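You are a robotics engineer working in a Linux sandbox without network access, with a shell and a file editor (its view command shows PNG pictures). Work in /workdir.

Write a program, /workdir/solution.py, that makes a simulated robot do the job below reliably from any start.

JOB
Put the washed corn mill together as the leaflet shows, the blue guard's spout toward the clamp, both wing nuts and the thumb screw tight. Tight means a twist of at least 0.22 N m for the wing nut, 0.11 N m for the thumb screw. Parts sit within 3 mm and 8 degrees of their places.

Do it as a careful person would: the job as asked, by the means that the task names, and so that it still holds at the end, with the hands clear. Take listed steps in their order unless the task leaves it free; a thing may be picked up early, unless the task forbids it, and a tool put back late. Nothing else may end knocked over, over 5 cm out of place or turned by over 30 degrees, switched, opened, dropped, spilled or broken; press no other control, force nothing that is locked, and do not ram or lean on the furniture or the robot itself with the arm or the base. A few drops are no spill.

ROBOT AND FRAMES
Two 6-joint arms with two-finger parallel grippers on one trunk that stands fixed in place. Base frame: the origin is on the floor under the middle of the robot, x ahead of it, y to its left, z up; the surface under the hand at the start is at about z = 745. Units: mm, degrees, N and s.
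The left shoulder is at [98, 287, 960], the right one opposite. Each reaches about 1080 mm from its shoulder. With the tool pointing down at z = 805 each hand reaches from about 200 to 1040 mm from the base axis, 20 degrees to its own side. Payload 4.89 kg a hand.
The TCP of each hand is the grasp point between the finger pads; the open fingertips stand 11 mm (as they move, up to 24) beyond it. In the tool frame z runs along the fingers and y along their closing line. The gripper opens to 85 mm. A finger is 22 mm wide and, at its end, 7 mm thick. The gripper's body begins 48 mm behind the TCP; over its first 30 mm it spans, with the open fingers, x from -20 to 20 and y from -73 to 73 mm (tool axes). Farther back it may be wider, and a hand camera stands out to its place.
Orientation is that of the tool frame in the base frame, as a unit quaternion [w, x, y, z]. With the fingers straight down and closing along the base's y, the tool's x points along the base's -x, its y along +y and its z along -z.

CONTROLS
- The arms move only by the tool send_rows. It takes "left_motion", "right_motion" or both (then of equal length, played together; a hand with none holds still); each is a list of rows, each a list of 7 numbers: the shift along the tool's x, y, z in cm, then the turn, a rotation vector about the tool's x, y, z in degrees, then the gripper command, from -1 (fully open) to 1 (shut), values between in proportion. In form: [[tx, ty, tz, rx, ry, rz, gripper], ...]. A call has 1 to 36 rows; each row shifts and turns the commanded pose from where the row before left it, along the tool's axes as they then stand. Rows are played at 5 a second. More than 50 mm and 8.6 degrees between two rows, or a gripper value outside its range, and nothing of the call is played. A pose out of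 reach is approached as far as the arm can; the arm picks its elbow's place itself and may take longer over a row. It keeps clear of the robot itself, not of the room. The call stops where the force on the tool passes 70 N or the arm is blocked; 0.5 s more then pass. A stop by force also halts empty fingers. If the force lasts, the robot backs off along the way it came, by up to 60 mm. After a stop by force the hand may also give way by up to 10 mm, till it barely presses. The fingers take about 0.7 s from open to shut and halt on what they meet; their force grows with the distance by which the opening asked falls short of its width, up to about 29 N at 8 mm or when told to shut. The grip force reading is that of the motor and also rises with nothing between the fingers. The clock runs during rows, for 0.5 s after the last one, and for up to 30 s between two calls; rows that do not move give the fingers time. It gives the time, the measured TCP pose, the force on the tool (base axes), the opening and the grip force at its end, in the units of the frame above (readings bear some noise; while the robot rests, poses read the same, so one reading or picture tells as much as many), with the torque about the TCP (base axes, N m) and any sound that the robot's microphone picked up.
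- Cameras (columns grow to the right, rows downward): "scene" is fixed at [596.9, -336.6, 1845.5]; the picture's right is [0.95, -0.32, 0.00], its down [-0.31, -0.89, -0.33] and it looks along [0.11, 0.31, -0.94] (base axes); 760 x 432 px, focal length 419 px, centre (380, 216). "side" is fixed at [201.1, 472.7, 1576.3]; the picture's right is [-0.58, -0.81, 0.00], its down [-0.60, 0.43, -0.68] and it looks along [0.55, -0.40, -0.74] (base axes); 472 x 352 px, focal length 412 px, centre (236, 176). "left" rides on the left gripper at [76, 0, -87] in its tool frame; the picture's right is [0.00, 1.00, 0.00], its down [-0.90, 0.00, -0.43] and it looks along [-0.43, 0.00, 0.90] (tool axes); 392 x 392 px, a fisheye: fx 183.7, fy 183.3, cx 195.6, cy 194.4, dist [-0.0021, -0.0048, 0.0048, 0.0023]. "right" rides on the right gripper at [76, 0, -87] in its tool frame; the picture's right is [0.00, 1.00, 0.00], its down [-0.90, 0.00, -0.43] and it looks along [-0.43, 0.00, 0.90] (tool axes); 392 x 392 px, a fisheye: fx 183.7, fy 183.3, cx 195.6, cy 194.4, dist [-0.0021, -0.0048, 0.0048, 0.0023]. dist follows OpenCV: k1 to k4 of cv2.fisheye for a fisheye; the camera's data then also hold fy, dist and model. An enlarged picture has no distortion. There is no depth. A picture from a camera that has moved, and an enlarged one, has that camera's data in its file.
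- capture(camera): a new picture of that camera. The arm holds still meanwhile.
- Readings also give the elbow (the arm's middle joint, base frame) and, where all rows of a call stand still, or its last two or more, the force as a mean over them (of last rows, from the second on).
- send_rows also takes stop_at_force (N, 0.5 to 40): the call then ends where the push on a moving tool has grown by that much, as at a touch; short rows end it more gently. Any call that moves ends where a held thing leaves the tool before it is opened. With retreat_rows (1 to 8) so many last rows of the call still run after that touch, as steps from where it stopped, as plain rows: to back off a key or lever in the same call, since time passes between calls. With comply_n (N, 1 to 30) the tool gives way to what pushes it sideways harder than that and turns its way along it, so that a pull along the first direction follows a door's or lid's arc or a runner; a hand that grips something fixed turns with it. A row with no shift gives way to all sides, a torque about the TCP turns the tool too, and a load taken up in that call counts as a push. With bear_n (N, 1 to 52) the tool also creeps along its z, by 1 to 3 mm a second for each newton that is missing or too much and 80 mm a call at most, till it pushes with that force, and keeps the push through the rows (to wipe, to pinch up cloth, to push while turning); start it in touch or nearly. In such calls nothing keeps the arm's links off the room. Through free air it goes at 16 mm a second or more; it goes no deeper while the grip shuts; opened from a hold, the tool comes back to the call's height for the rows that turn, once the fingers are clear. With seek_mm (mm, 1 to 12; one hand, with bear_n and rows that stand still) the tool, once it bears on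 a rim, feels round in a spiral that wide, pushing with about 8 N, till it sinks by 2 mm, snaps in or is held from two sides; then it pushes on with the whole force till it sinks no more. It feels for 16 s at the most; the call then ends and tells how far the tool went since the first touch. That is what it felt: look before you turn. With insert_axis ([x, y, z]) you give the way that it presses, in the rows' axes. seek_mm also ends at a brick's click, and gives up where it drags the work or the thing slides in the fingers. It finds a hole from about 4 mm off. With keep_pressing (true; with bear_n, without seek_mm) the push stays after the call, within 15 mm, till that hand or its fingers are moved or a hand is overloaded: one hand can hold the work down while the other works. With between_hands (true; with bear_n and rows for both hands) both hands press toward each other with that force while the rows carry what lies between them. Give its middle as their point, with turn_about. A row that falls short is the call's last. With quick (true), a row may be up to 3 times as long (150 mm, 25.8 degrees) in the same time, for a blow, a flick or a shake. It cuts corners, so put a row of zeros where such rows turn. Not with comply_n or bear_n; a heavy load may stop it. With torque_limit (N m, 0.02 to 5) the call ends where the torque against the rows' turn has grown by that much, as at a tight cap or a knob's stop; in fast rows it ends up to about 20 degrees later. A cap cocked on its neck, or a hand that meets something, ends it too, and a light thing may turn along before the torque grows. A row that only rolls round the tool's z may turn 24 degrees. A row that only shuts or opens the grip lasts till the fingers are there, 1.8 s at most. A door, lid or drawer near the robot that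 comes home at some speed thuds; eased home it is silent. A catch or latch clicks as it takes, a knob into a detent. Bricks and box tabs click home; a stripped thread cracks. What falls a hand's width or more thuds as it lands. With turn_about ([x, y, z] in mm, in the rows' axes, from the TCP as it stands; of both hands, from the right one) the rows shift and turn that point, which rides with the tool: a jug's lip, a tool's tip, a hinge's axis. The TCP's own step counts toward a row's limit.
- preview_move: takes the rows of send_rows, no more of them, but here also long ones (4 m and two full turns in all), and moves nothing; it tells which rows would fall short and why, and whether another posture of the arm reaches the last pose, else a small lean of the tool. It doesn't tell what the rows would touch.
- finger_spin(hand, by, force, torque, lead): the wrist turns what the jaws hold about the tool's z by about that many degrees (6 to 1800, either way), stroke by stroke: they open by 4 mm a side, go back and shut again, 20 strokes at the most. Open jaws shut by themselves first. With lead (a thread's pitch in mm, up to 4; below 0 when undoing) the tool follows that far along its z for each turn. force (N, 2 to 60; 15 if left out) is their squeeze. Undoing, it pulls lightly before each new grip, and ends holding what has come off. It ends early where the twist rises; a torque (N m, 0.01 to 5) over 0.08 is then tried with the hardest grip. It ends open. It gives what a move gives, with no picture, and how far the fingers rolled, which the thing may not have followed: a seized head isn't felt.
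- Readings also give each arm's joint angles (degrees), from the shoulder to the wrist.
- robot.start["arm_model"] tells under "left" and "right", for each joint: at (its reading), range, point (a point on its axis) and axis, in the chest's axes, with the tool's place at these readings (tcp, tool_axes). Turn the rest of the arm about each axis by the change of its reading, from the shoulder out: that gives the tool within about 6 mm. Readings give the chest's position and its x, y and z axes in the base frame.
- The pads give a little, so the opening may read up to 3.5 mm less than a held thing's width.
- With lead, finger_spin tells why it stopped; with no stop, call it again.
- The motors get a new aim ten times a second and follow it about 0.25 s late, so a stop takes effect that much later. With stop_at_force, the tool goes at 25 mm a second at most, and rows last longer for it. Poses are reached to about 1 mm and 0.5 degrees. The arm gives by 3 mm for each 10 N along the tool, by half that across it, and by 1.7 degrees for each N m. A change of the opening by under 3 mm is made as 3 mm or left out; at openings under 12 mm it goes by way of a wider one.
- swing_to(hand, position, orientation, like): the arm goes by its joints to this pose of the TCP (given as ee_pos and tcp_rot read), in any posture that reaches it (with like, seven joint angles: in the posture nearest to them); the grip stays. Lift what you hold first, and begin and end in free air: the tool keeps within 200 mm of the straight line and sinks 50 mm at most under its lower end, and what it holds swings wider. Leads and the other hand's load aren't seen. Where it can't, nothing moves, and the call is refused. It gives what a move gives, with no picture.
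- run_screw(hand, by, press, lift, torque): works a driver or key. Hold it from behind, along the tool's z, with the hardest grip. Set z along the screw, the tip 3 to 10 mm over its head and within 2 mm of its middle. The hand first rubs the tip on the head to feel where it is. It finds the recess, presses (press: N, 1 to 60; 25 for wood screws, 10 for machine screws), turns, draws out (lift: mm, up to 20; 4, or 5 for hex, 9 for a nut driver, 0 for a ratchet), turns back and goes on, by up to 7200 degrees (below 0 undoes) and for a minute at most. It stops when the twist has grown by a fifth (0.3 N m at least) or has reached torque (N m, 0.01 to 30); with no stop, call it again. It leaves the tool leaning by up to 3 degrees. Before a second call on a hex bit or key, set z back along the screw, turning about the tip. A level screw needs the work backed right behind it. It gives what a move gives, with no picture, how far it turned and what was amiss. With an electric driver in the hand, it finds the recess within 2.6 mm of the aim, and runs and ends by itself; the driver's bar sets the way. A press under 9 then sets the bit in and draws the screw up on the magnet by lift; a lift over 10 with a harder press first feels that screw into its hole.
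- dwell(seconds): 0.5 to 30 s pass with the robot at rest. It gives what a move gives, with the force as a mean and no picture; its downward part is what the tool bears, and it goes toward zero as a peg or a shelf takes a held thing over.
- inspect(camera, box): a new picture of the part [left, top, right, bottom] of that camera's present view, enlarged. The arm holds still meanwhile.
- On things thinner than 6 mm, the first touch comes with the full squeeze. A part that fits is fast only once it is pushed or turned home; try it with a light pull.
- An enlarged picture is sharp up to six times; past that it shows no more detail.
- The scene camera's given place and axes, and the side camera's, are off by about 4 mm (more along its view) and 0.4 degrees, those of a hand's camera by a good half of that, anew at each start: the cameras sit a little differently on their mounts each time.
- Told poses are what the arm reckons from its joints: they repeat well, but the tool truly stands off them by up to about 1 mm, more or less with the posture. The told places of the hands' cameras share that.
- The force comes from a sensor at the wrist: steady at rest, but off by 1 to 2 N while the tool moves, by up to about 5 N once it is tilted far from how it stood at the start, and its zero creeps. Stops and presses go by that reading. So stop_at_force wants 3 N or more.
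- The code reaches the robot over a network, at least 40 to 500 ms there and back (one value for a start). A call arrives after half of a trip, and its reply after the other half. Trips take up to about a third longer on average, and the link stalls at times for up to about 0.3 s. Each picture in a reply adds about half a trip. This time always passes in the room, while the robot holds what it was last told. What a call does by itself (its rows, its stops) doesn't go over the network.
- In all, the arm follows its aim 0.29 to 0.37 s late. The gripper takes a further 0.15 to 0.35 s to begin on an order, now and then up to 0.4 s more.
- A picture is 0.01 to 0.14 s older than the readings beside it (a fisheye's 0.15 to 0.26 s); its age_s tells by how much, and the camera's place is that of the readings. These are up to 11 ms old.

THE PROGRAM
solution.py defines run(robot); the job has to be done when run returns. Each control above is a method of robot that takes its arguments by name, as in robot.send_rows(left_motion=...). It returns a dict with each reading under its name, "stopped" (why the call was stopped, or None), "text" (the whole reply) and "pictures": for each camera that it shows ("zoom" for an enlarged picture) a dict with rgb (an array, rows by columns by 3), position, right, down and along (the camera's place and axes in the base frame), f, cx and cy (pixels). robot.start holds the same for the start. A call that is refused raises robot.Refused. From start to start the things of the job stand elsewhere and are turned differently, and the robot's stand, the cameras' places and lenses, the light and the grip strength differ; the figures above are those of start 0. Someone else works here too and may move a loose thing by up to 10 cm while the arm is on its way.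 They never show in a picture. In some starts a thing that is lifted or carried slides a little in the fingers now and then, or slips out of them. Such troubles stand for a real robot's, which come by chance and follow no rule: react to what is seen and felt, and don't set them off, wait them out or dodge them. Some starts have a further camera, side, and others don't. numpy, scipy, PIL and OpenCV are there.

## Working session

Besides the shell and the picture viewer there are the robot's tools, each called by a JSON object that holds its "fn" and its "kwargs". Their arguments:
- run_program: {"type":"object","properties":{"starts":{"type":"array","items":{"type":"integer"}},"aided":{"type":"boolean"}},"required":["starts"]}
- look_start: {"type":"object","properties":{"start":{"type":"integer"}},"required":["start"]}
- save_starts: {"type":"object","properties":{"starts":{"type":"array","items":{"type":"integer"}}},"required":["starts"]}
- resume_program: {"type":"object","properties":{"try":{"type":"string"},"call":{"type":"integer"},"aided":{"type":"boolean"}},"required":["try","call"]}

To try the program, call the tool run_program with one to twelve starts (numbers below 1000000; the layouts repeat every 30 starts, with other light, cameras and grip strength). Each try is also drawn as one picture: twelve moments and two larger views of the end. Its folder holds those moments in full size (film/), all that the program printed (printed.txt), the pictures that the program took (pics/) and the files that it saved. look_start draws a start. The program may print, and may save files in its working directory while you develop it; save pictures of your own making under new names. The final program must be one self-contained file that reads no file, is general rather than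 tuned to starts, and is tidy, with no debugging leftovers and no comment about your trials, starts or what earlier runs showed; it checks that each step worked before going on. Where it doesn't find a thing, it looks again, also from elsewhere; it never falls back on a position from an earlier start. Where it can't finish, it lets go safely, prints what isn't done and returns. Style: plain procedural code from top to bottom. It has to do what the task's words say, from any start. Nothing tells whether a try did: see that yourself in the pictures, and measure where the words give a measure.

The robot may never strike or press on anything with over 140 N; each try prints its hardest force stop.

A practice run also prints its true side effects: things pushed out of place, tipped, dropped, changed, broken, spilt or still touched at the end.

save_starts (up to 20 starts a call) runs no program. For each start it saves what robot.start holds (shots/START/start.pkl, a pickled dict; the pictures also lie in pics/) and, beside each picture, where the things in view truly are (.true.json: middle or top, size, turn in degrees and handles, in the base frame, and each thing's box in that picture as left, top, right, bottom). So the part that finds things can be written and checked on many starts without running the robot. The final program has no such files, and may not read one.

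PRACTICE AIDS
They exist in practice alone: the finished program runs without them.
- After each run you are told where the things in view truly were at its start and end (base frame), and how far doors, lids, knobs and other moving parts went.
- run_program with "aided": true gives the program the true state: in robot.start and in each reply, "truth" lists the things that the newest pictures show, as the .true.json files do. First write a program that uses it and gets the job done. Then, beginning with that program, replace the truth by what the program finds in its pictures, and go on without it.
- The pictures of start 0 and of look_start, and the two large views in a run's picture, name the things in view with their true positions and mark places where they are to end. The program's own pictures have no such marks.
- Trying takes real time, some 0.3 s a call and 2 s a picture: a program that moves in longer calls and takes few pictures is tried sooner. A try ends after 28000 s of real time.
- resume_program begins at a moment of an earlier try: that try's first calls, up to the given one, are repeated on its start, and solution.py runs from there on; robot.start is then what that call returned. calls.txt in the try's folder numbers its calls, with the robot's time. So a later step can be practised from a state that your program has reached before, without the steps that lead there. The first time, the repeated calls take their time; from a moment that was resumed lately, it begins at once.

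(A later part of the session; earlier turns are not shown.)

```bash
cd /workdir && cat src/10_geom.py src/20_parts.py
```

```text
from itertools import islice, product

import cv2
import numpy as np
from scipy import ndimage
from scipy.spatial import KDTree
from scipy.spatial.distance import cdist
from scipy.spatial.transform import Rotation

STATE = {}

# ---------------------------------------------------------------- poses

X, Y, Z = np.eye(3)


def unit(v):
    return v / np.maximum(np.linalg.norm(v, axis=-1, keepdims=True), 1e-9)


def pose(at=(0, 0, 0), rot=np.eye(3)):
    """4x4 poses from places and rotation matrices (single or stacked)."""
    at, rot = np.asarray(at, float), np.asarray(rot, float)
    T = np.zeros(np.broadcast_shapes(at.shape[:-1], rot.shape[:-2]) + (4, 4))
    T[..., :3, :3], T[..., :3, 3], T[..., 3, 3] = rot, at, 1
    return T


def shift(x=0.0, y=0.0, z=0.0):
    return pose((x, y, z))


def spin(vector):
    """Pose that turns by a rotation vector in radians."""
    vector = np.asarray(vector, float)
    rot = Rotation.from_rotvec(vector.reshape(-1, 3)).as_matrix()
    return pose(rot=rot.reshape(vector.shape[:-1] + (3, 3)))


def turn(axis, degrees):
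    return spin(np.radians(np.asarray(degrees, float))[..., None] * axis)


def inv(T):
    back = np.swapaxes(T[..., :3, :3], -1, -2)
    return pose(-(back @ T[..., :3, 3:])[..., 0], back)


def carry(T, points):
    """Points moved by a pose, or by each of a stack of poses."""
    points = np.asarray(points, float)
    place = T[..., None, :3, 3] if points.ndim > 1 else T[..., :3, 3]
    return points @ np.swapaxes(T[..., :3, :3], -1, -2) + place


def about(point, T):
    """The turn T, made about a point."""
    return pose(point) @ T @ pose(-np.asarray(point))


def swing(a, b):
    """The smallest turn that takes direction a to direction b."""
    axis = np.cross(a, b)
    if np.linalg.norm(axis) < 1e-6:
        axis = np.cross(a, X if abs(a[0]) < 0.9 else Y)
    return spin(unit(axis) * np.arccos(np.clip(unit(a) @ unit(b), -1, 1)))


def angle(a, b):
    return np.degrees(np.arccos(np.clip(np.sum(unit(a) * unit(b), -1), -1, 1)))


def heading(v):
    return np.degrees(np.arctan2(v[..., 1], v[..., 0]))


def wrap(degrees, period=360):
    return (degrees + period / 2) % period - period / 2


def rotvec(T):
    return Rotation.from_matrix(T[..., :3, :3]).as_rotvec()


# ---------------------------------------------------------------- solids


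def lathe(profile, frame=np.eye(4)):
    """Rings of a turned solid. A profile point is (radius, z) or (half flats, z, sides)."""
    a = np.radians(np.arange(48) * 7.5)
    rings = []
    for r, z, *sides in profile:
        if sides:
            r = r / np.cos(wrap(a, 2 * np.pi / sides[0]))
        rings.append(np.stack([r * np.cos(a), r * np.sin(a), np.full(48, float(z))], 1))
    return carry(frame, np.array(rings))


def rod(r, z0, z1, frame=np.eye(4), bore=0.0):
    return lathe([(bore, z0), (r, z0), (r, z1), (bore, z1)], frame)


def slab(outline, z0, z1, frame=np.eye(4)):
    """Rings of a convex outline drawn out from z0 to z1."""
    outline = np.array(outline, float)
    middle = np.broadcast_to(outline.mean(0), outline.shape)
    rings = [np.c_[xy, np.full(len(xy), float(z))]
             for xy, z in ((middle, z0), (outline, z0), (outline, z1), (middle, z1))]
    return carry(frame, np.array(rings))


def box(x0, x1, y0, y1, z0, z1, frame=np.eye(4)):
    return slab([(x0, y0), (x1, y0), (x1, y1), (x0, y1)], z0, z1, frame)


def coil(r, wire, z0, z1, turns, start=0.0):
    """Rings of a wire wound round the z axis."""
    t = np.linspace(0, 1, int(abs(turns) * 24) + 1)
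    a, b = np.radians(start + 360 * turns * t)[:, None], np.radians(np.arange(18) * 20)
    size = np.where((t > 0) & (t < 1), wire, 0)[:, None]
    radius = r + size * np.cos(b)
    return np.stack([radius * np.cos(a), radius * np.sin(a),
                     (z0 + (z1 - z0) * t)[:, None] + size * np.sin(b)], -1)


def thin(points, cell):
    """One point of each occupied cell of a grid."""
    key = np.floor(points / cell).astype(np.int64) @ [1, 4096, 4096 ** 2]
    return points[np.unique(key, return_index=True)[1]]


def skin_of(solids, step):
    """Points on the surfaces of solids, about a step apart."""
    points = []
    for rings in solids:
        for a, b in zip(rings, np.roll(rings, -1, 0)):
            a2, b2 = np.roll(a, -1, 0), np.roll(b, -1, 0)
            n = [int(np.linalg.norm(d, axis=-1).max() / step * 1.3) + 2
                 for d in (b - a, np.r_[a2 - a, b2 - b])]
            u = np.linspace(0, 1, n[0])[:, None, None, None]
            v = np.linspace(0, 1, n[1])[:, None, None]
            points.append(((a + (a2 - a) * v) * (1 - u) + (b + (b2 - b) * v) * u).reshape(-1, 3))
    return thin(np.concatenate(points), step)


def make_model(solids, step):
    """Surface points, and points along all mesh edges with the normals to both sides."""
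    edges = []
    for v in solids:
        up, on = np.roll(v, -1, 0), np.roll(v, -1, 1)
        area = np.cross(on - up, np.roll(up, -1, 1) - v)
        area *= np.sign(np.sum(area * (v - v.mean((0, 1)))))
        normal = unit(area) * (np.linalg.norm(area, axis=-1, keepdims=True) > 1e-6)
        edges += [np.stack([v, end, normal, np.roll(normal, 1, k)], -2).reshape(-1, 4, 3)
                  for k, end in ((0, on), (1, up))]
    a, b, n1, n2 = np.concatenate(edges).transpose(1, 0, 2)
    bend = angle(n1, n2)
    real = (bend > 2) & (np.linalg.norm(n1, axis=1) * np.linalg.norm(n2, axis=1) > 0.5)
    length = np.linalg.norm(b - a, axis=1) * real
    total = np.cumsum(length)
    s = np.arange(0.6 * step, total[-1], 1.2 * step)
    k = np.searchsorted(total, s)
    skin = skin_of(solids, 0.7 * step)
    middle = (skin.min(0) + skin.max(0)) / 2
    return dict(at=b[k] + unit(a - b)[k] * (total[k] - s)[:, None], along=unit(b - a)[k],
                n1=n1[k], n2=n2[k], sharp=bend[k] > 28, step=step, middle=middle,
                radius=np.linalg.norm(skin - middle, axis=1).max(),
                skin=skin, hull=thin(skin, 1.4), rough=thin(skin, 6))
# ---------------------------------------------------------------- the parts (mm; z is up as fitted)

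UPRIGHT, ALONG_X, ON_EDGE = np.eye(4), turn(Y, 90), turn(X, 90)
STUDS = (78.0, -78.0)
ANY_WAY = None


def body_solids():
    """The barrel's axis is z, the hopper socket points along x and the clamp the other way."""
    half = [(34 * np.cos(a), 34 * np.sin(a)) for a in np.linspace(-1.153, 1.153, 18)]
    half += [(11, 83.6), (9.5, 87.1), (6, 88.6), (-6, 88.6), (-9.5, 87.1), (-11, 83.6)]
    level = shift(z=55) @ ALONG_X
    return [lathe([(0, 0), (24, 0), (24, 5.7), (15.5, 9.7), (15.5, 22), (21.5, 27), (21.5, 77), (0, 77)]),
            slab(half + [(-x, -y) for x, y in half], 77, 85),
            lathe([(15.8, 55), (19, 84), (19, 85, 6), (19, 89, 6), (15.8, 89)]),
            rod(18.9, 20, 57.8, level, 13.7),
            lathe([(0, -20), (13, -20), (13, -63.5), (18, -81.5), (0, -81.5)], level),
            box(-91.2, -81.5, -34, 34, 0, 80.5), box(-140.8, -91.2, -13, 13, 0, 11),
            box(-140.8, -131.6, -13, 13, 11, 68.4),
            lathe([(0, -154), (4, -154), (4, -111), (11, -111), (11, -108), (0, -108)], level),
            rod(2.5, -26, 26, shift(-149.5, 0, 55) @ ON_EDGE),
            *[lathe([(0, 85), (3.9, 85), (3.9, 143), (2.9, 144), (0, 144)], shift(y=y)) for y in STUDS]]


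def auger_solids():
    return [lathe([(0, 0), (4.9, 0), (5.9, 2), (5.9, 24.7), (13.9, 24.7), (13.9, 27.7), (9, 27.7),
                   (9, 82.8), (6, 83.8), (6, 91.4), (5.7, 91.4, 4), (5.7, 107.3, 4), (5.5, 107.3),
                   (5.5, 131), (4, 134), (0, 134)]),
            coil(11.2, 3.6, 29.7, 81.3, 3.61)]


def ring_burr_solids():
    return [lathe([(19.5, 0, 6), (27, 0), (27, 8.4), (19.5, 8.4, 6)]),
            *[box(23, 27, -0.75, 0.75, 7, 8.9, turn(Z, a)) for a in range(0, 360, 10)]]


def yoke_solids():
    under, over = [(67, 0), (28.5, 0), (20.4, 35.9), (10, 38.4)], [(67, 7.1), (35.4, 7.1), (25.4, 45.7), (10, 48.9)]
    bar = [[(a, -7.6, b), (a, 7.6, b), (c, 7.6, d), (c, -7.6, d)] for (a, b), (c, d) in zip(under, over)]
    bar = np.array([[(67, 0, 0)] * 4, *bar, [(10, 0, 38.4)] * 4], float)
    return [rod(11.7, 36.9, 50.5, bore=3.9), *[carry(turn(Z, a), bar) for a in (90, -90)],
            *[rod(11.85, 0, 9.3, shift(y=y), 4.4) for y in STUDS]]


def wing_nut_solids():
    wing = [(7.5, 2.3), (14.1, 4.1), (19.8, 15.2), (18, 20.2), (12, 20.7), (7.5, 10.8)]
    return [rod(8.5, 0, 10.1, bore=4.2), *[slab(wing, -1.75, 1.75, turn(Z, a) @ ON_EDGE) for a in (0, 180)]]


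def thumb_screw_solids():
    head = [(3.5, 23.6), (15.6, 32.9), (15.6, 41.7), (14.1, 44.6), (11.4, 46.3)]
    return [lathe([(0, 0), (2.7, 0), (3.7, 1), (3.7, 18.5), (8, 18.5), (8, 23.6), (0, 23.6)]),
            slab(head + [(-x, z) for x, z in head[::-1]], -2.15, 2.15, ON_EDGE)]


def hopper_solids():
    return [lathe([(12.2, 0), (12.4, 0), (13.4, 2), (13.4, 25.6), (17.9, 25.6), (17.9, 45), (43.2, 95.7),
                   (41.1, 95.7), (14.9, 45)])]


def pinch(z, width, depths, headings=ANY_WAY, slope=0, x=0, cost=0):
    """A place to pinch a part: the width there, how far the tips may reach past it, and the closing line."""
    return (x, 0, z), width, depths, headings, slope, cost


def kind(solids, step, colour, fold, lies, pinches, rests=(UPRIGHT,), two_sided=False, mistakes=()):
    """A kind of part.

    fold: how many turns about z fit alike (24 for a round part). lies: the attitudes in which it may be
    found. rests: those in which it may be set down. mistakes: turns that hardly change its looks."""
    return dict(model=make_model(solids, step), colour=colour, fold=fold, lies=lies, pinches=pinches,
                rests=rests, two_sided=two_sided, mistakes=mistakes)


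def tipped(*degrees, axis=X):
    return list(turn(axis, degrees))


KINDS = {
    "body": kind(body_solids(), 1.0, "steel", 1, [UPRIGHT], [pinch(55, 26, (14, 10), (90,), x=-56)]),
    "hopper": kind(hopper_solids(), 1.0, "blue", 24, tipped(90, 72, 180), [pinch(37.5, 35.8, (12, 8))]),
    "yoke": kind(yoke_solids(), 1.0, "steel", 2, tipped(0, 90, axis=Y),
                 [pinch(44, 23.4, (6, 3), (0,)), pinch(44, 26.5, (8,), (0,), 22, cost=3),
                  pinch(43.7, 13.6, (9, 6), (0,), 90, cost=2)], tipped(0, 22, -22, axis=Y)),
    "auger": kind(auger_solids(), 0.8, "steel", 24, [UPRIGHT, *ALONG_X @ turn(Z, np.arange(3) * 120)],
                  [pinch(100, 11.4, (9, 6, 4), (0, 90)), pinch(100, 13, (9, 6, 4), cost=1.5)],
                  ALONG_X @ turn(Z, np.arange(4) * 90), mistakes=tipped(60, 120, 180, 240, 300, axis=Z)),
    "guard": kind([rod(30.35, 0, 21.6, bore=28.3), box(-51.9, -30.5, -11.75, 11.75, 0, 18.5)], 0.6, "blue", 1,
                  [UPRIGHT], [pinch(11, 60.7, (7, 4), (60, 75, 90, 105, 120)),
                              pinch(10, 23.5, (6, 3), (90,), x=-42, cost=2)], mistakes=tipped(180)),
    "hub burr": kind([lathe([(6.5, 0.85, 4), (27, 0.85), (27, 5.9), (13, 10), (12.95, 19), (6.5, 19, 4)])], 0.6,
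                     "steel", 4, tipped(0, 180), [pinch(14.5, 26, (3.5, 2)), pinch(3.5, 54, (8, 5, 2), cost=3)]),
    "ring burr": kind(ring_burr_solids(), 0.6, "steel", 6, [UPRIGHT], [pinch(4.5, 47, (3, 2), (0, 60, 120))],
                      mistakes=tipped(180)),
    "thumb screw": kind(thumb_screw_solids(), 0.6, "steel", 2, tipped(0, 106, 76),
                        [pinch(37, 4.3, (8, 4), (90,)), pinch(21, 16, (5, 3), cost=1)], ()),
    "wing nut": kind(wing_nut_solids(), 0.6, "steel", 2, tipped(0, 90, 120),
                     [pinch(5, 17, (3, 2), (90,)), pinch(5, 17, (3, 2), (72, 108), cost=1),
                      pinch(15, 39.6, (6, 2), (0,), cost=2)], tipped(0, 32, -32)),
    "cup": kind([lathe([(0, 7), (6.1, 7), (6.1, 0), (12.45, 0), (12.45, 11.3), (7.5, 12.4), (0, 13)])], 0.6,
                "steel", 24, tipped(0, 90, 180), [pinch(5.5, 25, (6, 3.5, 2))], tipped(0, 90)),
    "thrust ring": kind([rod(13.7, 0, 5.9, bore=6.1)], 0.6, "brass", 24, tipped(0, 90),
                        [pinch(3, 27.4, (6, 2, 1, 0))], two_sided=True),
    "sleeve": kind([rod(8.9, 0.3, 29.7, bore=4.4)], 0.6, "brass", 24, tipped(0, 90),
                   [pinch(15, 18, (6, 3, 0))], two_sided=True),
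    "spring": kind([lathe([(8.4, 1.8), (9.4, 0.8), (9.9, 0.8), (10.9, 1.8), (10.9, 11.8), (9.9, 12.8), (9.4, 12.8),
                           (8.4, 11.8)])], 0.6, "green", 24, tipped(0, 90), [pinch(7, 22, (5, 3))], two_sided=True),
    "washer": kind([rod(11, 0.4, 3.5, bore=4.4)], 0.6, "red", 24, [UPRIGHT, shift(z=10)],
                   [pinch(2, 22, (5, 1.2, 0.6))], two_sided=True),
}
PAIRS = ("wing nut", "sleeve", "washer")

# Colours as log(red / green) and log(blue / green), less those of the mat.
PALETTE = {"mat": (0, 0), "wood": (-0.21, -0.22), "steel": (-0.33, 0.04), "blue": (-0.33, 0.4),
           "brass": (-0.14, -0.55), "green": (-0.6, -0.24), "red": (0.17, -0.02)}

PAD = make_model([slab([(11, -37.5), *[(7 + 4 * np.cos(a), 4 * np.sin(a) - 4) for a in np.radians(np.arange(5) * 22.5)],
                        *[(-7 - 4 * np.sin(a), 4 * np.cos(a) - 4) for a in np.radians(np.arange(5) * 22.5)],
                        (-11, -37.5)], -6.8, 0, ON_EDGE)], 0.6)

# The bench's frame lies in the middle of the mat's top, x away from the robot.
MAT_HALF, MAT_THICK = np.array([150, 430]), 9
TABLE_TOP = 745
SCREW_STAND = shift(100, -280, 14)
MAT = make_model([box(-150, 150, -430, 430, -MAT_THICK, 0)], 6)
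FIXTURES = make_model([lathe([(7, 0), (20, 0, 4), (20, 24, 4), (7, 24)], shift(100, -210)),
                       lathe([(4.5, -14), (15, -14, 4), (15, 0, 4), (4.5, 0)], SCREW_STAND),
                       *[rod(3.5, 0, 14, shift(-110, y)) for y in (330, 390)],
                       *[rod(6.5, 0, 10, shift(-110, y)) for y in (210, 270)],
                       box(-106, -64, -210, -202, 0, 29), box(-106, -98, -210, -202, 29, 39),
                       box(-72, -64, -210, -202, 29, 39), box(-122, -110, -290, -280, 0, 10),
                       box(-60, -48, -290, -280, 0, 10)], 1.0)
TRAY = make_model([box(20, 335, -720, -462, -MAT_THICK, 75)], 6)
LEAFLET = make_model([box(0, 3, -210, 210, 0, 297, turn(Y, 29.5))], 4)
```

```bash
cd /workdir && cat src/30_fit.py src/40_arm.py
```

```text
# ---------------------------------------------------------------- fitting models to pictures


def camera_of(view):
    """Pose of a picture's camera, with the mount's measured correction."""
    return view["told"] @ STATE["mount"][view["camera"]]


def edge_distances(tone):
    """For eight directions across an edge: each pixel's distance to the nearest such edge."""
    gx, gy = (cv2.Sobel(tone, cv2.CV_32F, *order) for order in ((1, 0), (0, 1)))
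    edges = cv2.Canny((gx * 250).astype(np.int16), (gy * 250).astype(np.int16), 50, 90, L2gradient=True) > 0
    across = np.degrees(np.arctan2(2 * (gx * gy).sum(-1), (gx * gx - gy * gy).sum(-1))) / 2
    return np.dstack([cv2.distanceTransform(1 - np.uint8(edges & (abs(wrap(across - a, 180)) < 20)), cv2.DIST_L2, 3)
                      for a in np.arange(8) * 22.5])


def make_view(picture, camera):
    rot = np.array([picture["right"], picture["down"], picture["along"]], float).T
    told = pose(picture["position"], Rotation.from_matrix(rot).as_matrix())
    tone = cv2.GaussianBlur(np.log(picture["rgb"].astype(np.float32) + 25), (0, 0), 0.8)
    return dict(camera=camera, told=told, f=picture["f"], c=np.array([picture["cx"], picture["cy"]]) - 0.5,
                rgb=picture["rgb"], tone=tone, distances=edge_distances(tone), cover=np.zeros((0, 3)), fingers=None)


def project(view, points):
    local = carry(inv(camera_of(view)), points)
    return local[..., :2] / np.maximum(local[..., 2:], 1) * view["f"] + view["c"]


def in_picture(view, pixels, margin=3):
    rows, columns = (np.array(view["rgb"].shape[:2]) - 1) / 2
    return (abs(pixels[..., 0] - columns) < columns - margin) & (abs(pixels[..., 1] - rows) < rows - margin)


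def values_at(image, pixels, *layer):
    column, row = (np.clip(pixels[..., k] + 0.5, 0, image.shape[1 - k] - 1).astype(int) for k in (0, 1))
    return image[(row, column, *layer)]


def unhidden(points, blockers, eye, target, cell):
    """Which points the eye sees past the blockers (surface points less than a cell apart)."""
    frame = inv(pose(eye) @ swing(Z, target - eye))
    scale = np.linalg.norm(target - eye) / cell
    p, b = carry(frame, points), carry(frame, blockers)
    b = b[b[:, 2] > 5]
    spot = p[:, :2] / p[:, 2:] * scale
    low = spot.min(0) - 2
    spot = (spot - low).astype(int)
    cells = np.floor(b[:, :2] / b[:, 2:] * scale - low).astype(int)
    depth = np.full(np.minimum(spot.max(0) + 3, 1500), 1e6, np.float32)
    inside = np.all((cells >= 0) & (cells < depth.shape), 1)
    np.minimum.at(depth, tuple(cells[inside].T), b[inside, 2].astype(np.float32))
    depth = cv2.dilate(depth, np.ones((3, 3)))
    return p[:, 2] < depth[tuple(np.minimum(spot, np.array(depth.shape) - 1).T)] + 1.2 * cell


def past_fingers(points, eye, tool, width):
    """Which points the eye sees past the fingers and palm of a hand."""
    half = hand_boxes(width)[:5]
    low = np.concatenate([half[:, 0:6:2], half[:, [0, 3, 4]] * [1, -1, 1]])
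    high = np.concatenate([half[:, 1:6:2], half[:, [1, 2, 5]] * [1, -1, 1]])
    start = carry(inv(tool), eye)
    ray = (carry(inv(tool), points) - start)[:, None] + 1e-9
    a, b = (low - start) / ray, (high - start) / ray
    enter, leave = np.minimum(a, b).max(-1), np.maximum(a, b).min(-1)
    return ~np.any((enter < leave) & (enter < 1) & (leave > 0), 1)


def outline(model, eye):
    """Indices of the model's edge points that an eye at this place in its frame sees."""
    ray = eye - model["at"]
    front1, front2 = (np.einsum("ij,ij->i", ray, model[n]) > 0 for n in ("n1", "n2"))
    k = np.flatnonzero(np.where(model["sharp"], front1 | front2, front1 != front2))
    k = k[np.abs(np.sum(unit(ray[k]) * model["along"][k], 1)) < 0.94]
    return k[unhidden(model["at"][k], model["skin"], eye, model["middle"], model["step"])]


def seen_edges(model, T, view):
    """The part's edge points that fall in a picture and that nothing known covers."""
    eye = camera_of(view)[:3, 3]
    k = outline(model, carry(inv(T), eye))
    k = k[in_picture(view, project(view, carry(T, model["at"][k])))]
    if len(k) and view["fingers"]:
        k = k[past_fingers(carry(T, model["at"][k]), eye, *view["fingers"])]
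    if len(k) and len(view["cover"]):
        k = k[unhidden(carry(T, model["at"][k]), view["cover"], eye, carry(T, model["middle"]), 2.0)]
    return k


def edge_offsets(model, T, view, k, reach):
    """For each edge point: how far (mm) the best picture edge lies to its side, and how clear it is."""
    points = carry(T, model["at"][k])
    ray = points - camera_of(view)[:3, 3]
    along = model["along"][k] @ T[:3, :3].T
    side = unit(np.cross(along, ray))
    pixel = project(view, points)
    tangent = unit(project(view, points + 0.1 * along) - pixel)
    normal = tangent[:, ::-1] * [-1, 1]
    gain = np.sum((project(view, points + 0.1 * side) - pixel) * normal, 1) / 0.1
    n = int(np.clip(2 * reach * np.median(np.abs(gain)), 3, 40)) + 2
    steps = np.arange(-n, n + 1)
    grid = pixel[:, None] + steps[:, None] * normal[:, None]
    lines = [cv2.remap(view["tone"], (grid + d * tangent[:, None]).astype(np.float32), None,
                       cv2.INTER_LINEAR, borderMode=cv2.BORDER_REPLICATE) for d in (-2.5, 0, 2.5)]
    line = sum(lines) / 3
    slope = np.linalg.norm(line[:, 2:] - line[:, :-2], axis=-1)
    slant = np.linalg.norm(lines[2] - lines[0], axis=-1)[:, 2:-2] * 0.4
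    before, here, after = slope[:, :-2], slope[:, 1:-1], slope[:, 2:]
    clear = np.clip((here - 1.5 * slant - 0.03) / 0.09, 0, 1) * ((here >= before) & (here > after))
    exact = steps[2:-2] + np.clip(0.5 * (before - after) / np.minimum(before - 2 * here + after, -1e-6), -1, 1)
    offset = exact / gain[:, None]
    spread = np.maximum(reach, 1.0 / np.abs(gain))[:, None]
    merit = clear * np.exp(-0.5 * (offset / spread) ** 2)
    best = np.arange(len(k)), np.argmax(merit * (1 + np.minimum(here, 0.5)), 1)
    return points, side, offset[best], merit[best]


def agreement(model, T, views, reach=0.3):
    """Length (mm) of the part's edges that the pictures confirm, and its share of those in view."""
    found = total = 0
    for view in views:
        k = seen_edges(model, T, view)
        if len(k):
            found += edge_offsets(model, T, view, k, reach)[3].sum()
            total += len(k)
    return found * 1.2 * model["step"], found / max(total, 1)


def robust_step(J, gap, weight, reach):
    """Weighted least squares that pays little heed to gaps which don't fit the rest."""
    w = weight
    for _ in range(4):
        move = np.linalg.solve(J.T @ (J * w[:, None]) + 0.05 * np.eye(J.shape[1]), J.T @ (w * gap))
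        w = weight / (1 + ((gap - J @ move) / (0.5 * reach)) ** 2)
    return move


def refine(model, T, views, reaches=(2, 1.4, 1, 0.7, 0.5, 0.4, 0.3), free=np.eye(6)):
    """Moves a part till its edges lie on those of the pictures.

    free: columns are the allowed motions (shift, then turn about its middle) in base axes."""
    for round_, reach in enumerate(reaches):
        if round_ % 3 == 0:
            seen = [seen_edges(model, T, view) for view in views]
        middle = carry(T, model["middle"])
        rows, gaps, weights = [np.zeros((0, 6))], [[]], [[]]
        for view, k in zip(views, seen):
            if len(k):
                points, side, offset, merit = edge_offsets(model, T, view, k, reach)
                rows.append(np.c_[side, np.cross(points - middle, side) / model["radius"]])
                gaps.append(offset)
                weights.append(merit ** 0.5)
        move = free @ robust_step(np.concatenate(rows) @ free, np.concatenate(gaps), np.concatenate(weights), reach)
        T = pose(move[:3]) @ about(middle, spin(move[3:] / model["radius"])) @ T
    return T


def closeness(model, k, T, poses, view, spread):
    """How near (0 to 1) the edge points k come to a picture's edges, at each of some poses much like T."""
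    at, along = model["at"][k], model["along"][k]
    scale = view["f"] / np.linalg.norm(carry(T, model["middle"]) - camera_of(view)[:3, 3])
    way = np.round(heading(project(view, carry(T, at + along)) - project(view, carry(T, at))) / 22.5 + 4).astype(int)
    pixels = project(view, carry(poses, at))
    gaps = values_at(view["distances"], pixels, way % 8) / (spread * scale)
    return np.where(in_picture(view, pixels), np.exp(-gaps), 0.3).mean(-1)


def jiggle(model, T, views, size):
    """Draws a pose that is about size mm off toward the pictures' edges, by random trials that close in."""
    chance = np.random.default_rng(0)
    for spread in np.geomspace(size, 0.9, 7):
        moves = chance.normal(size=(250, 6)) * spread * np.repeat([0.6, 1 / model["radius"]], 3)
        poses, scores = T @ about_middle(model, moves), np.zeros(len(moves))
        for view in views:
            k = seen_edges(model, T, view)
            if len(k):
                scores += closeness(model, k[::len(k) // 80 + 1], T, poses, view, spread)
        T = T @ about_middle(model, moves[np.argsort(-scores)[:8]].mean(0))
    return T


def about_middle(model, moves):
    return about(model["middle"], pose(moves[..., :3]) @ spin(moves[..., 3:]))
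# ---------------------------------------------------------------- the arms

HANDS = {"left": 1, "right": -1}
DOWN = pose(rot=np.diag([-1.0, 1.0, -1.0]))
UPPER_ARM, FOREARM, SIDE_STEP, WRIST_LINK, TOOL_LENGTH = 425, 392, 134, 100, 242
OPEN, SHUT = 85.2, 0.6


def shoulder(hand):
    return np.array([60.0, 420 * HANDS[hand], 960])


def nearer_hand(point):
    return "left" if point[1] > 0 else "right"


def joints(hand, T):
    """Pan, lift, elbow, and the tool's pitch, lean and roll (degrees) for tool poses."""
    wrist = T[..., :3, 3] - TOOL_LENGTH * T[..., :3, 2] - shoulder(hand)
    out = np.sqrt(np.maximum(wrist[..., 0] ** 2 + wrist[..., 1] ** 2 - SIDE_STEP ** 2, 1))
    pan = np.arctan2(wrist[..., 1], wrist[..., 0]) + HANDS[hand] * np.arctan2(SIDE_STEP, out)
    M = spin(-pan[..., None] * Z) @ T @ DOWN
    pitch = np.arctan2(M[..., 0, 2], M[..., 2, 2])
    r, z = out - WRIST_LINK * np.cos(pitch), wrist[..., 2] + WRIST_LINK * np.sin(pitch)
    elbow = np.arccos(np.clip((r * r + z * z - UPPER_ARM ** 2 - FOREARM ** 2) / (2 * UPPER_ARM * FOREARM), -1, 1))
    lift = np.arctan2(r, z) - np.arctan2(FOREARM * np.sin(elbow), UPPER_ARM + FOREARM * np.cos(elbow))
    lean, roll = -np.arcsin(np.clip(M[..., 1, 2], -1, 1)), np.arctan2(M[..., 1, 0], M[..., 1, 1])
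    return np.degrees(np.stack([pan, lift, elbow, pitch, lean, roll], -1))


def slack(hand, T):
    """Degrees left to the nearest joint limit or singular posture; below 0 a pose is out of reach."""
    _, lift, elbow, pitch, lean, roll = np.moveaxis(joints(hand, T), -1, 0)
    return np.min([elbow - 15, 150 - elbow, 166 - abs(roll), 68 - abs(lean), lift + elbow - pitch + 55,
                   255 - lift - elbow + pitch], 0)


def arm_at(hand, q):
    """Tool pose for joint angles, and points along the forearm and wrist."""
    pan, (lift, elbow, pitch) = turn(Z, q[0]), np.radians(q[1:4])
    upper = UPPER_ARM * np.array([np.sin(lift), 0, np.cos(lift)])
    fore = FOREARM * np.array([np.sin(lift + elbow), 0, np.cos(lift + elbow)])
    inner = upper + fore - HANDS[hand] * SIDE_STEP * Y
    wrist = inner + WRIST_LINK * np.array([np.cos(pitch), 0, -np.sin(pitch)])
    links = shoulder(hand) + carry(pan, [upper + fore / 3, upper + fore * 2 / 3, upper + fore, inner, wrist])
    return pose(links[-1]) @ pan @ turn(Y, q[3]) @ turn(X, q[4]) @ turn(Z, q[5]) @ DOWN @ shift(z=TOOL_LENGTH), links


def tool_of(hand):
    w, x, y, z = STATE["now"][hand + "_tcp_rot"]
    return pose(STATE["now"][hand + "_ee_pos"], Rotation.from_quat([x, y, z, w]).as_matrix())


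def opening_of(hand):
    return STATE["now"][hand + "_opening"]


def finger_tip(width):
    """How far the finger tips stand beyond the TCP at an opening."""
    return np.sqrt(57.15 ** 2 - (width / 2 - 5) ** 2) - 32.85


# ---------------------------------------------------------------- keeping clear of things


def hand_boxes(width):
    """The half of the gripper with y > 0, in the tool frame: x, y and z ranges, and a safety margin."""
    y, tip = width / 2, finger_tip(width)
    return np.array([(-11, 11, y, y + 7, tip - 38, tip, 0), (-7.5, 7.5, y + 7, y + 13, tip - 46, tip - 7, 0.5),
                     (-19.5, 19.5, y / 2 + 3, y + 13, -60, tip - 39, 1), (-13.5, 13.5, y, y + 31, -70, tip - 43, 2),
                     (-20, 20, 0, 42, -100, -48, 1), (-14, 14, 0, 67, -105, -62, 3),
                     (-54, 38, 0, 15, -125, -82, 4), (-38, 38, 0, 38, -TOOL_LENGTH, -99, 4),
                     (38, 99, 0, 15, -127, -82, 5)], float)


def floor_under(points):
    """Height of the mat, or else of the table, under points."""
    local = carry(inv(STATE["bench"]), points)
    on_mat = np.all(np.abs(local[..., :2]) < MAT_HALF + 1, -1)
    return STATE["bench"][2, 3] - MAT_THICK * ~on_mat


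def placed(thing, density):
    return carry(thing["pose"], thing["model"][density])


def obstacles(skip=(), near=None):
    """Points on all that stands on the bench, set closely round the place near."""
    things = [t for t in STATE["furniture"] + STATE["things"]
              if t["pose"] is not None and not t["hand"] and not any(t is s for s in skip)]
    points = [placed(t, "rough") for t in things]
    if near is not None:
        fine = np.concatenate([placed(t, "hull") for t in things])
        points.append(fine[np.linalg.norm(fine - near, axis=1) < 48])
    return np.concatenate(points)


def headroom(T, width):
    """Least height (mm) of the hand over the bench."""
    boxes = hand_boxes(width)
    corners = np.where(np.indices((2, 2, 2)).reshape(3, 8, 1).T, boxes[:, None, 1:6:2], boxes[:, None, 0:6:2])
    corners = carry(T, np.concatenate([corners, corners * [1, -1, 1]], 1))
    return np.min(corners[..., 2] - floor_under(corners) - boxes[:, 6:])


def clearance(hand, T, width, points):
    """Least gap (mm), up to 20, between the points and the hand or its wrist."""
    boxes = hand_boxes(width)
    low, high, margin = boxes[:, 0:6:2], boxes[:, 1:6:2], boxes[:, 6]
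    links = arm_at(hand, joints(hand, T))[1]
    gaps = [np.min(links[:, 2] - floor_under(links)) - 70, cdist(links, points).min() - 70]
    local = (points - T[:3, 3]) @ T[:3, :3]
    local = local[np.einsum("ij,ij->i", local, local) < 290 ** 2].T.copy()
    local[1] = np.abs(local[1])
    local = local[:, np.all((local > low.min(0)[:, None] - 25) & (local < high.max(0)[:, None] + 25), 0)]
    for a, b, m in zip(low[..., None], high[..., None], margin):
        gaps.append(np.maximum(a - local, local - b).max(0).min(initial=25) - m)
    return min(gaps)


def room(hand, T, points):
    """Least gap to bench and points of the hand as it now is, with what it holds, at a pose."""
    gap, thing = min(headroom(T, opening_of(hand)), clearance(hand, T, opening_of(hand), points)), held_by(hand)
    if thing is None:
        return gap
    load = carry(T @ thing["grip"], thing["model"]["rough"])
    near = points[np.all((points > load.min(0) - 25) & (points < load.max(0) + 25), 1)]
    return min(gap, np.min(load[:, 2] - floor_under(load)), cdist(load, near).min(initial=25) - 3)


def held_by(hand):
    return next((t for t in STATE["things"] if t["hand"] == hand), None)


# ---------------------------------------------------------------- moving


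def note(reply):
    """Keeps a reply's readings. What is held rides with its hand; what slipped out lies somewhere below."""
    STATE["now"] = reply
    for thing in STATE["things"]:
        if thing["hand"]:
            thing["pose"] = tool_of(thing["hand"]) @ thing["grip"]
            if opening_of(thing["hand"]) < SHUT:
                lose(thing)
    return reply


def lose(thing):
    points = placed(thing, "rough")
    thing.update(hand=None, pose=shift(z=np.max(floor_under(points) - points[:, 2])) @ thing["pose"])


def play(hand, poses, **options):
    """Runs the commanded pose through poses, one row each; tells whether it got to the end."""
    for k in range(0, len(poses), 36):
        way = np.array([STATE["aim"][hand], *poses[k:k + 36]])
        steps = inv(way[:-1]) @ way[1:]
        rows = np.c_[steps[:, :3, 3] / 10, np.degrees(rotvec(steps)), np.full(len(steps), STATE["grip"][hand])]
        reply = note(STATE["robot"].send_rows(**{hand + "_motion": rows.round(5).tolist()}, **options))
        STATE["aim"][hand] = tool_of(hand) if reply["stopped"] else way[-1]
        if reply["stopped"]:
            rest(hand, 3)
            return False
    return True


def trim(hand):
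    """In free air, draws the reckoned commanded pose toward the measured one, whose joints stick a little."""
    aim, tool = STATE["aim"][hand], tool_of(hand)
    off = tool[:3, 3] - aim[:3, 3]
    STATE["aim"][hand] = pose(off * (0.3 if np.linalg.norm(off) < 1.2 else 0.9)) @ aim @ spin(0.6 * rotvec(inv(aim) @ tool))


def rest(hand, rows=2, **options):
    return note(STATE["robot"].send_rows(**{hand + "_motion": [[0] * 6 + [STATE["grip"][hand]]] * rows}, **options))


def set_fingers(hand, width):
    grip = float(np.clip(1 - width / OPEN * 2, -1, 1))
    if grip != STATE["grip"][hand]:
        STATE["grip"][hand] = grip
        rest(hand, 1)


def straight(A, B, step=45.0):
    """Poses on the straight way from A to B, no more than a row apart."""
    way, turning = B[:3, 3] - A[:3, 3], rotvec(inv(A) @ B)
    n = int(max(np.linalg.norm(way) / step, np.degrees(np.linalg.norm(turning)) / 8)) + 1
    share = np.arange(1, n + 1)[:, None] / n
    return list(pose(share * way) @ A @ spin(share * turning))


def by_joints(hand, A, B):
    """Poses on the way from A to B that turns all joints evenly, no more than a row apart."""
    a, b = joints(hand, A), joints(hand, B)
    fine = np.array([arm_at(hand, a + (b - a) * s)[0] for s in np.linspace(0, 1, 13)])
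    steps = inv(fine[:-1]) @ fine[1:]
    rows = np.maximum(np.linalg.norm(steps[:, :3, 3], axis=1) / 45, np.degrees(np.linalg.norm(rotvec(steps), axis=1)) / 8)
    n = int(12 * rows.max()) + 1
    return [arm_at(hand, a + (b - a) * k / n)[0] for k in range(1, n + 1)]


def glide(hand, goal, step=45.0, **options):
    return play(hand, straight(STATE["aim"][hand], goal, step), **options)


def raised(hand, T, height):
    """The pose lifted to a height, and drawn toward the shoulder as far as its reach needs."""
    T = shift(z=max(height - T[2, 3], 0)) @ T
    inward = unit((shoulder(hand) - T[:3, 3]) * [1, 1, 0])
    tries = pose(np.arange(0, 300, 10)[:, None] * inward) @ T
    return tries[np.argmax(slack(hand, tries) > 0)]


def route(hand, goal):
    """The lowest clear way to a goal, or None."""
    start, points = STATE["aim"][hand], obstacles()
    ends = [(T[:3, 3], room(hand, T, points)) for T in (start, goal)]

    def clear(T, margin):
        needed = min(margin, *[gap - 2.5 + 0.05 * np.linalg.norm(T[:3, 3] - at) for at, gap in ends])
        return room(hand, T, points) > needed

    for margin, rise in product((10, 3), (0, 30, 60, 100, 150, 200, 260, 330, 420)):
        height = min(start[2, 3], goal[2, 3]) + rise
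        up, over = raised(hand, start, height), raised(hand, goal, height)
        way = [start, *straight(start, up), *by_joints(hand, up, over), *straight(over, goal)]
        way = [B for A, B in zip(way, way[1:]) if not np.allclose(A, B, atol=0.01)] or [goal]
        checks = [T for A, B in zip([start] + way, way) for T in straight(A, B, 15)]
        if slack(hand, np.array(checks)).min() > -3 and all(clear(T, margin) for T in checks):
            return way
    return None


def travel(hand, goal):
    """Takes the hand to a goal by a clear way, with the other hand out of the way."""
    park("right" if hand == "left" else "left")
    way = route(hand, goal)
    STATE["parked"].discard(hand)
    if way is None or not play(hand, way + [goal]):
        return False
    trim(hand)
    return True


def park(hand):
    if hand not in STATE["parked"]:
        way = route(hand, pose((480, 560 * HANDS[hand], 1020)) @ DOWN)
        if way is not None and play(hand, way):
            STATE["parked"].add(hand)
```

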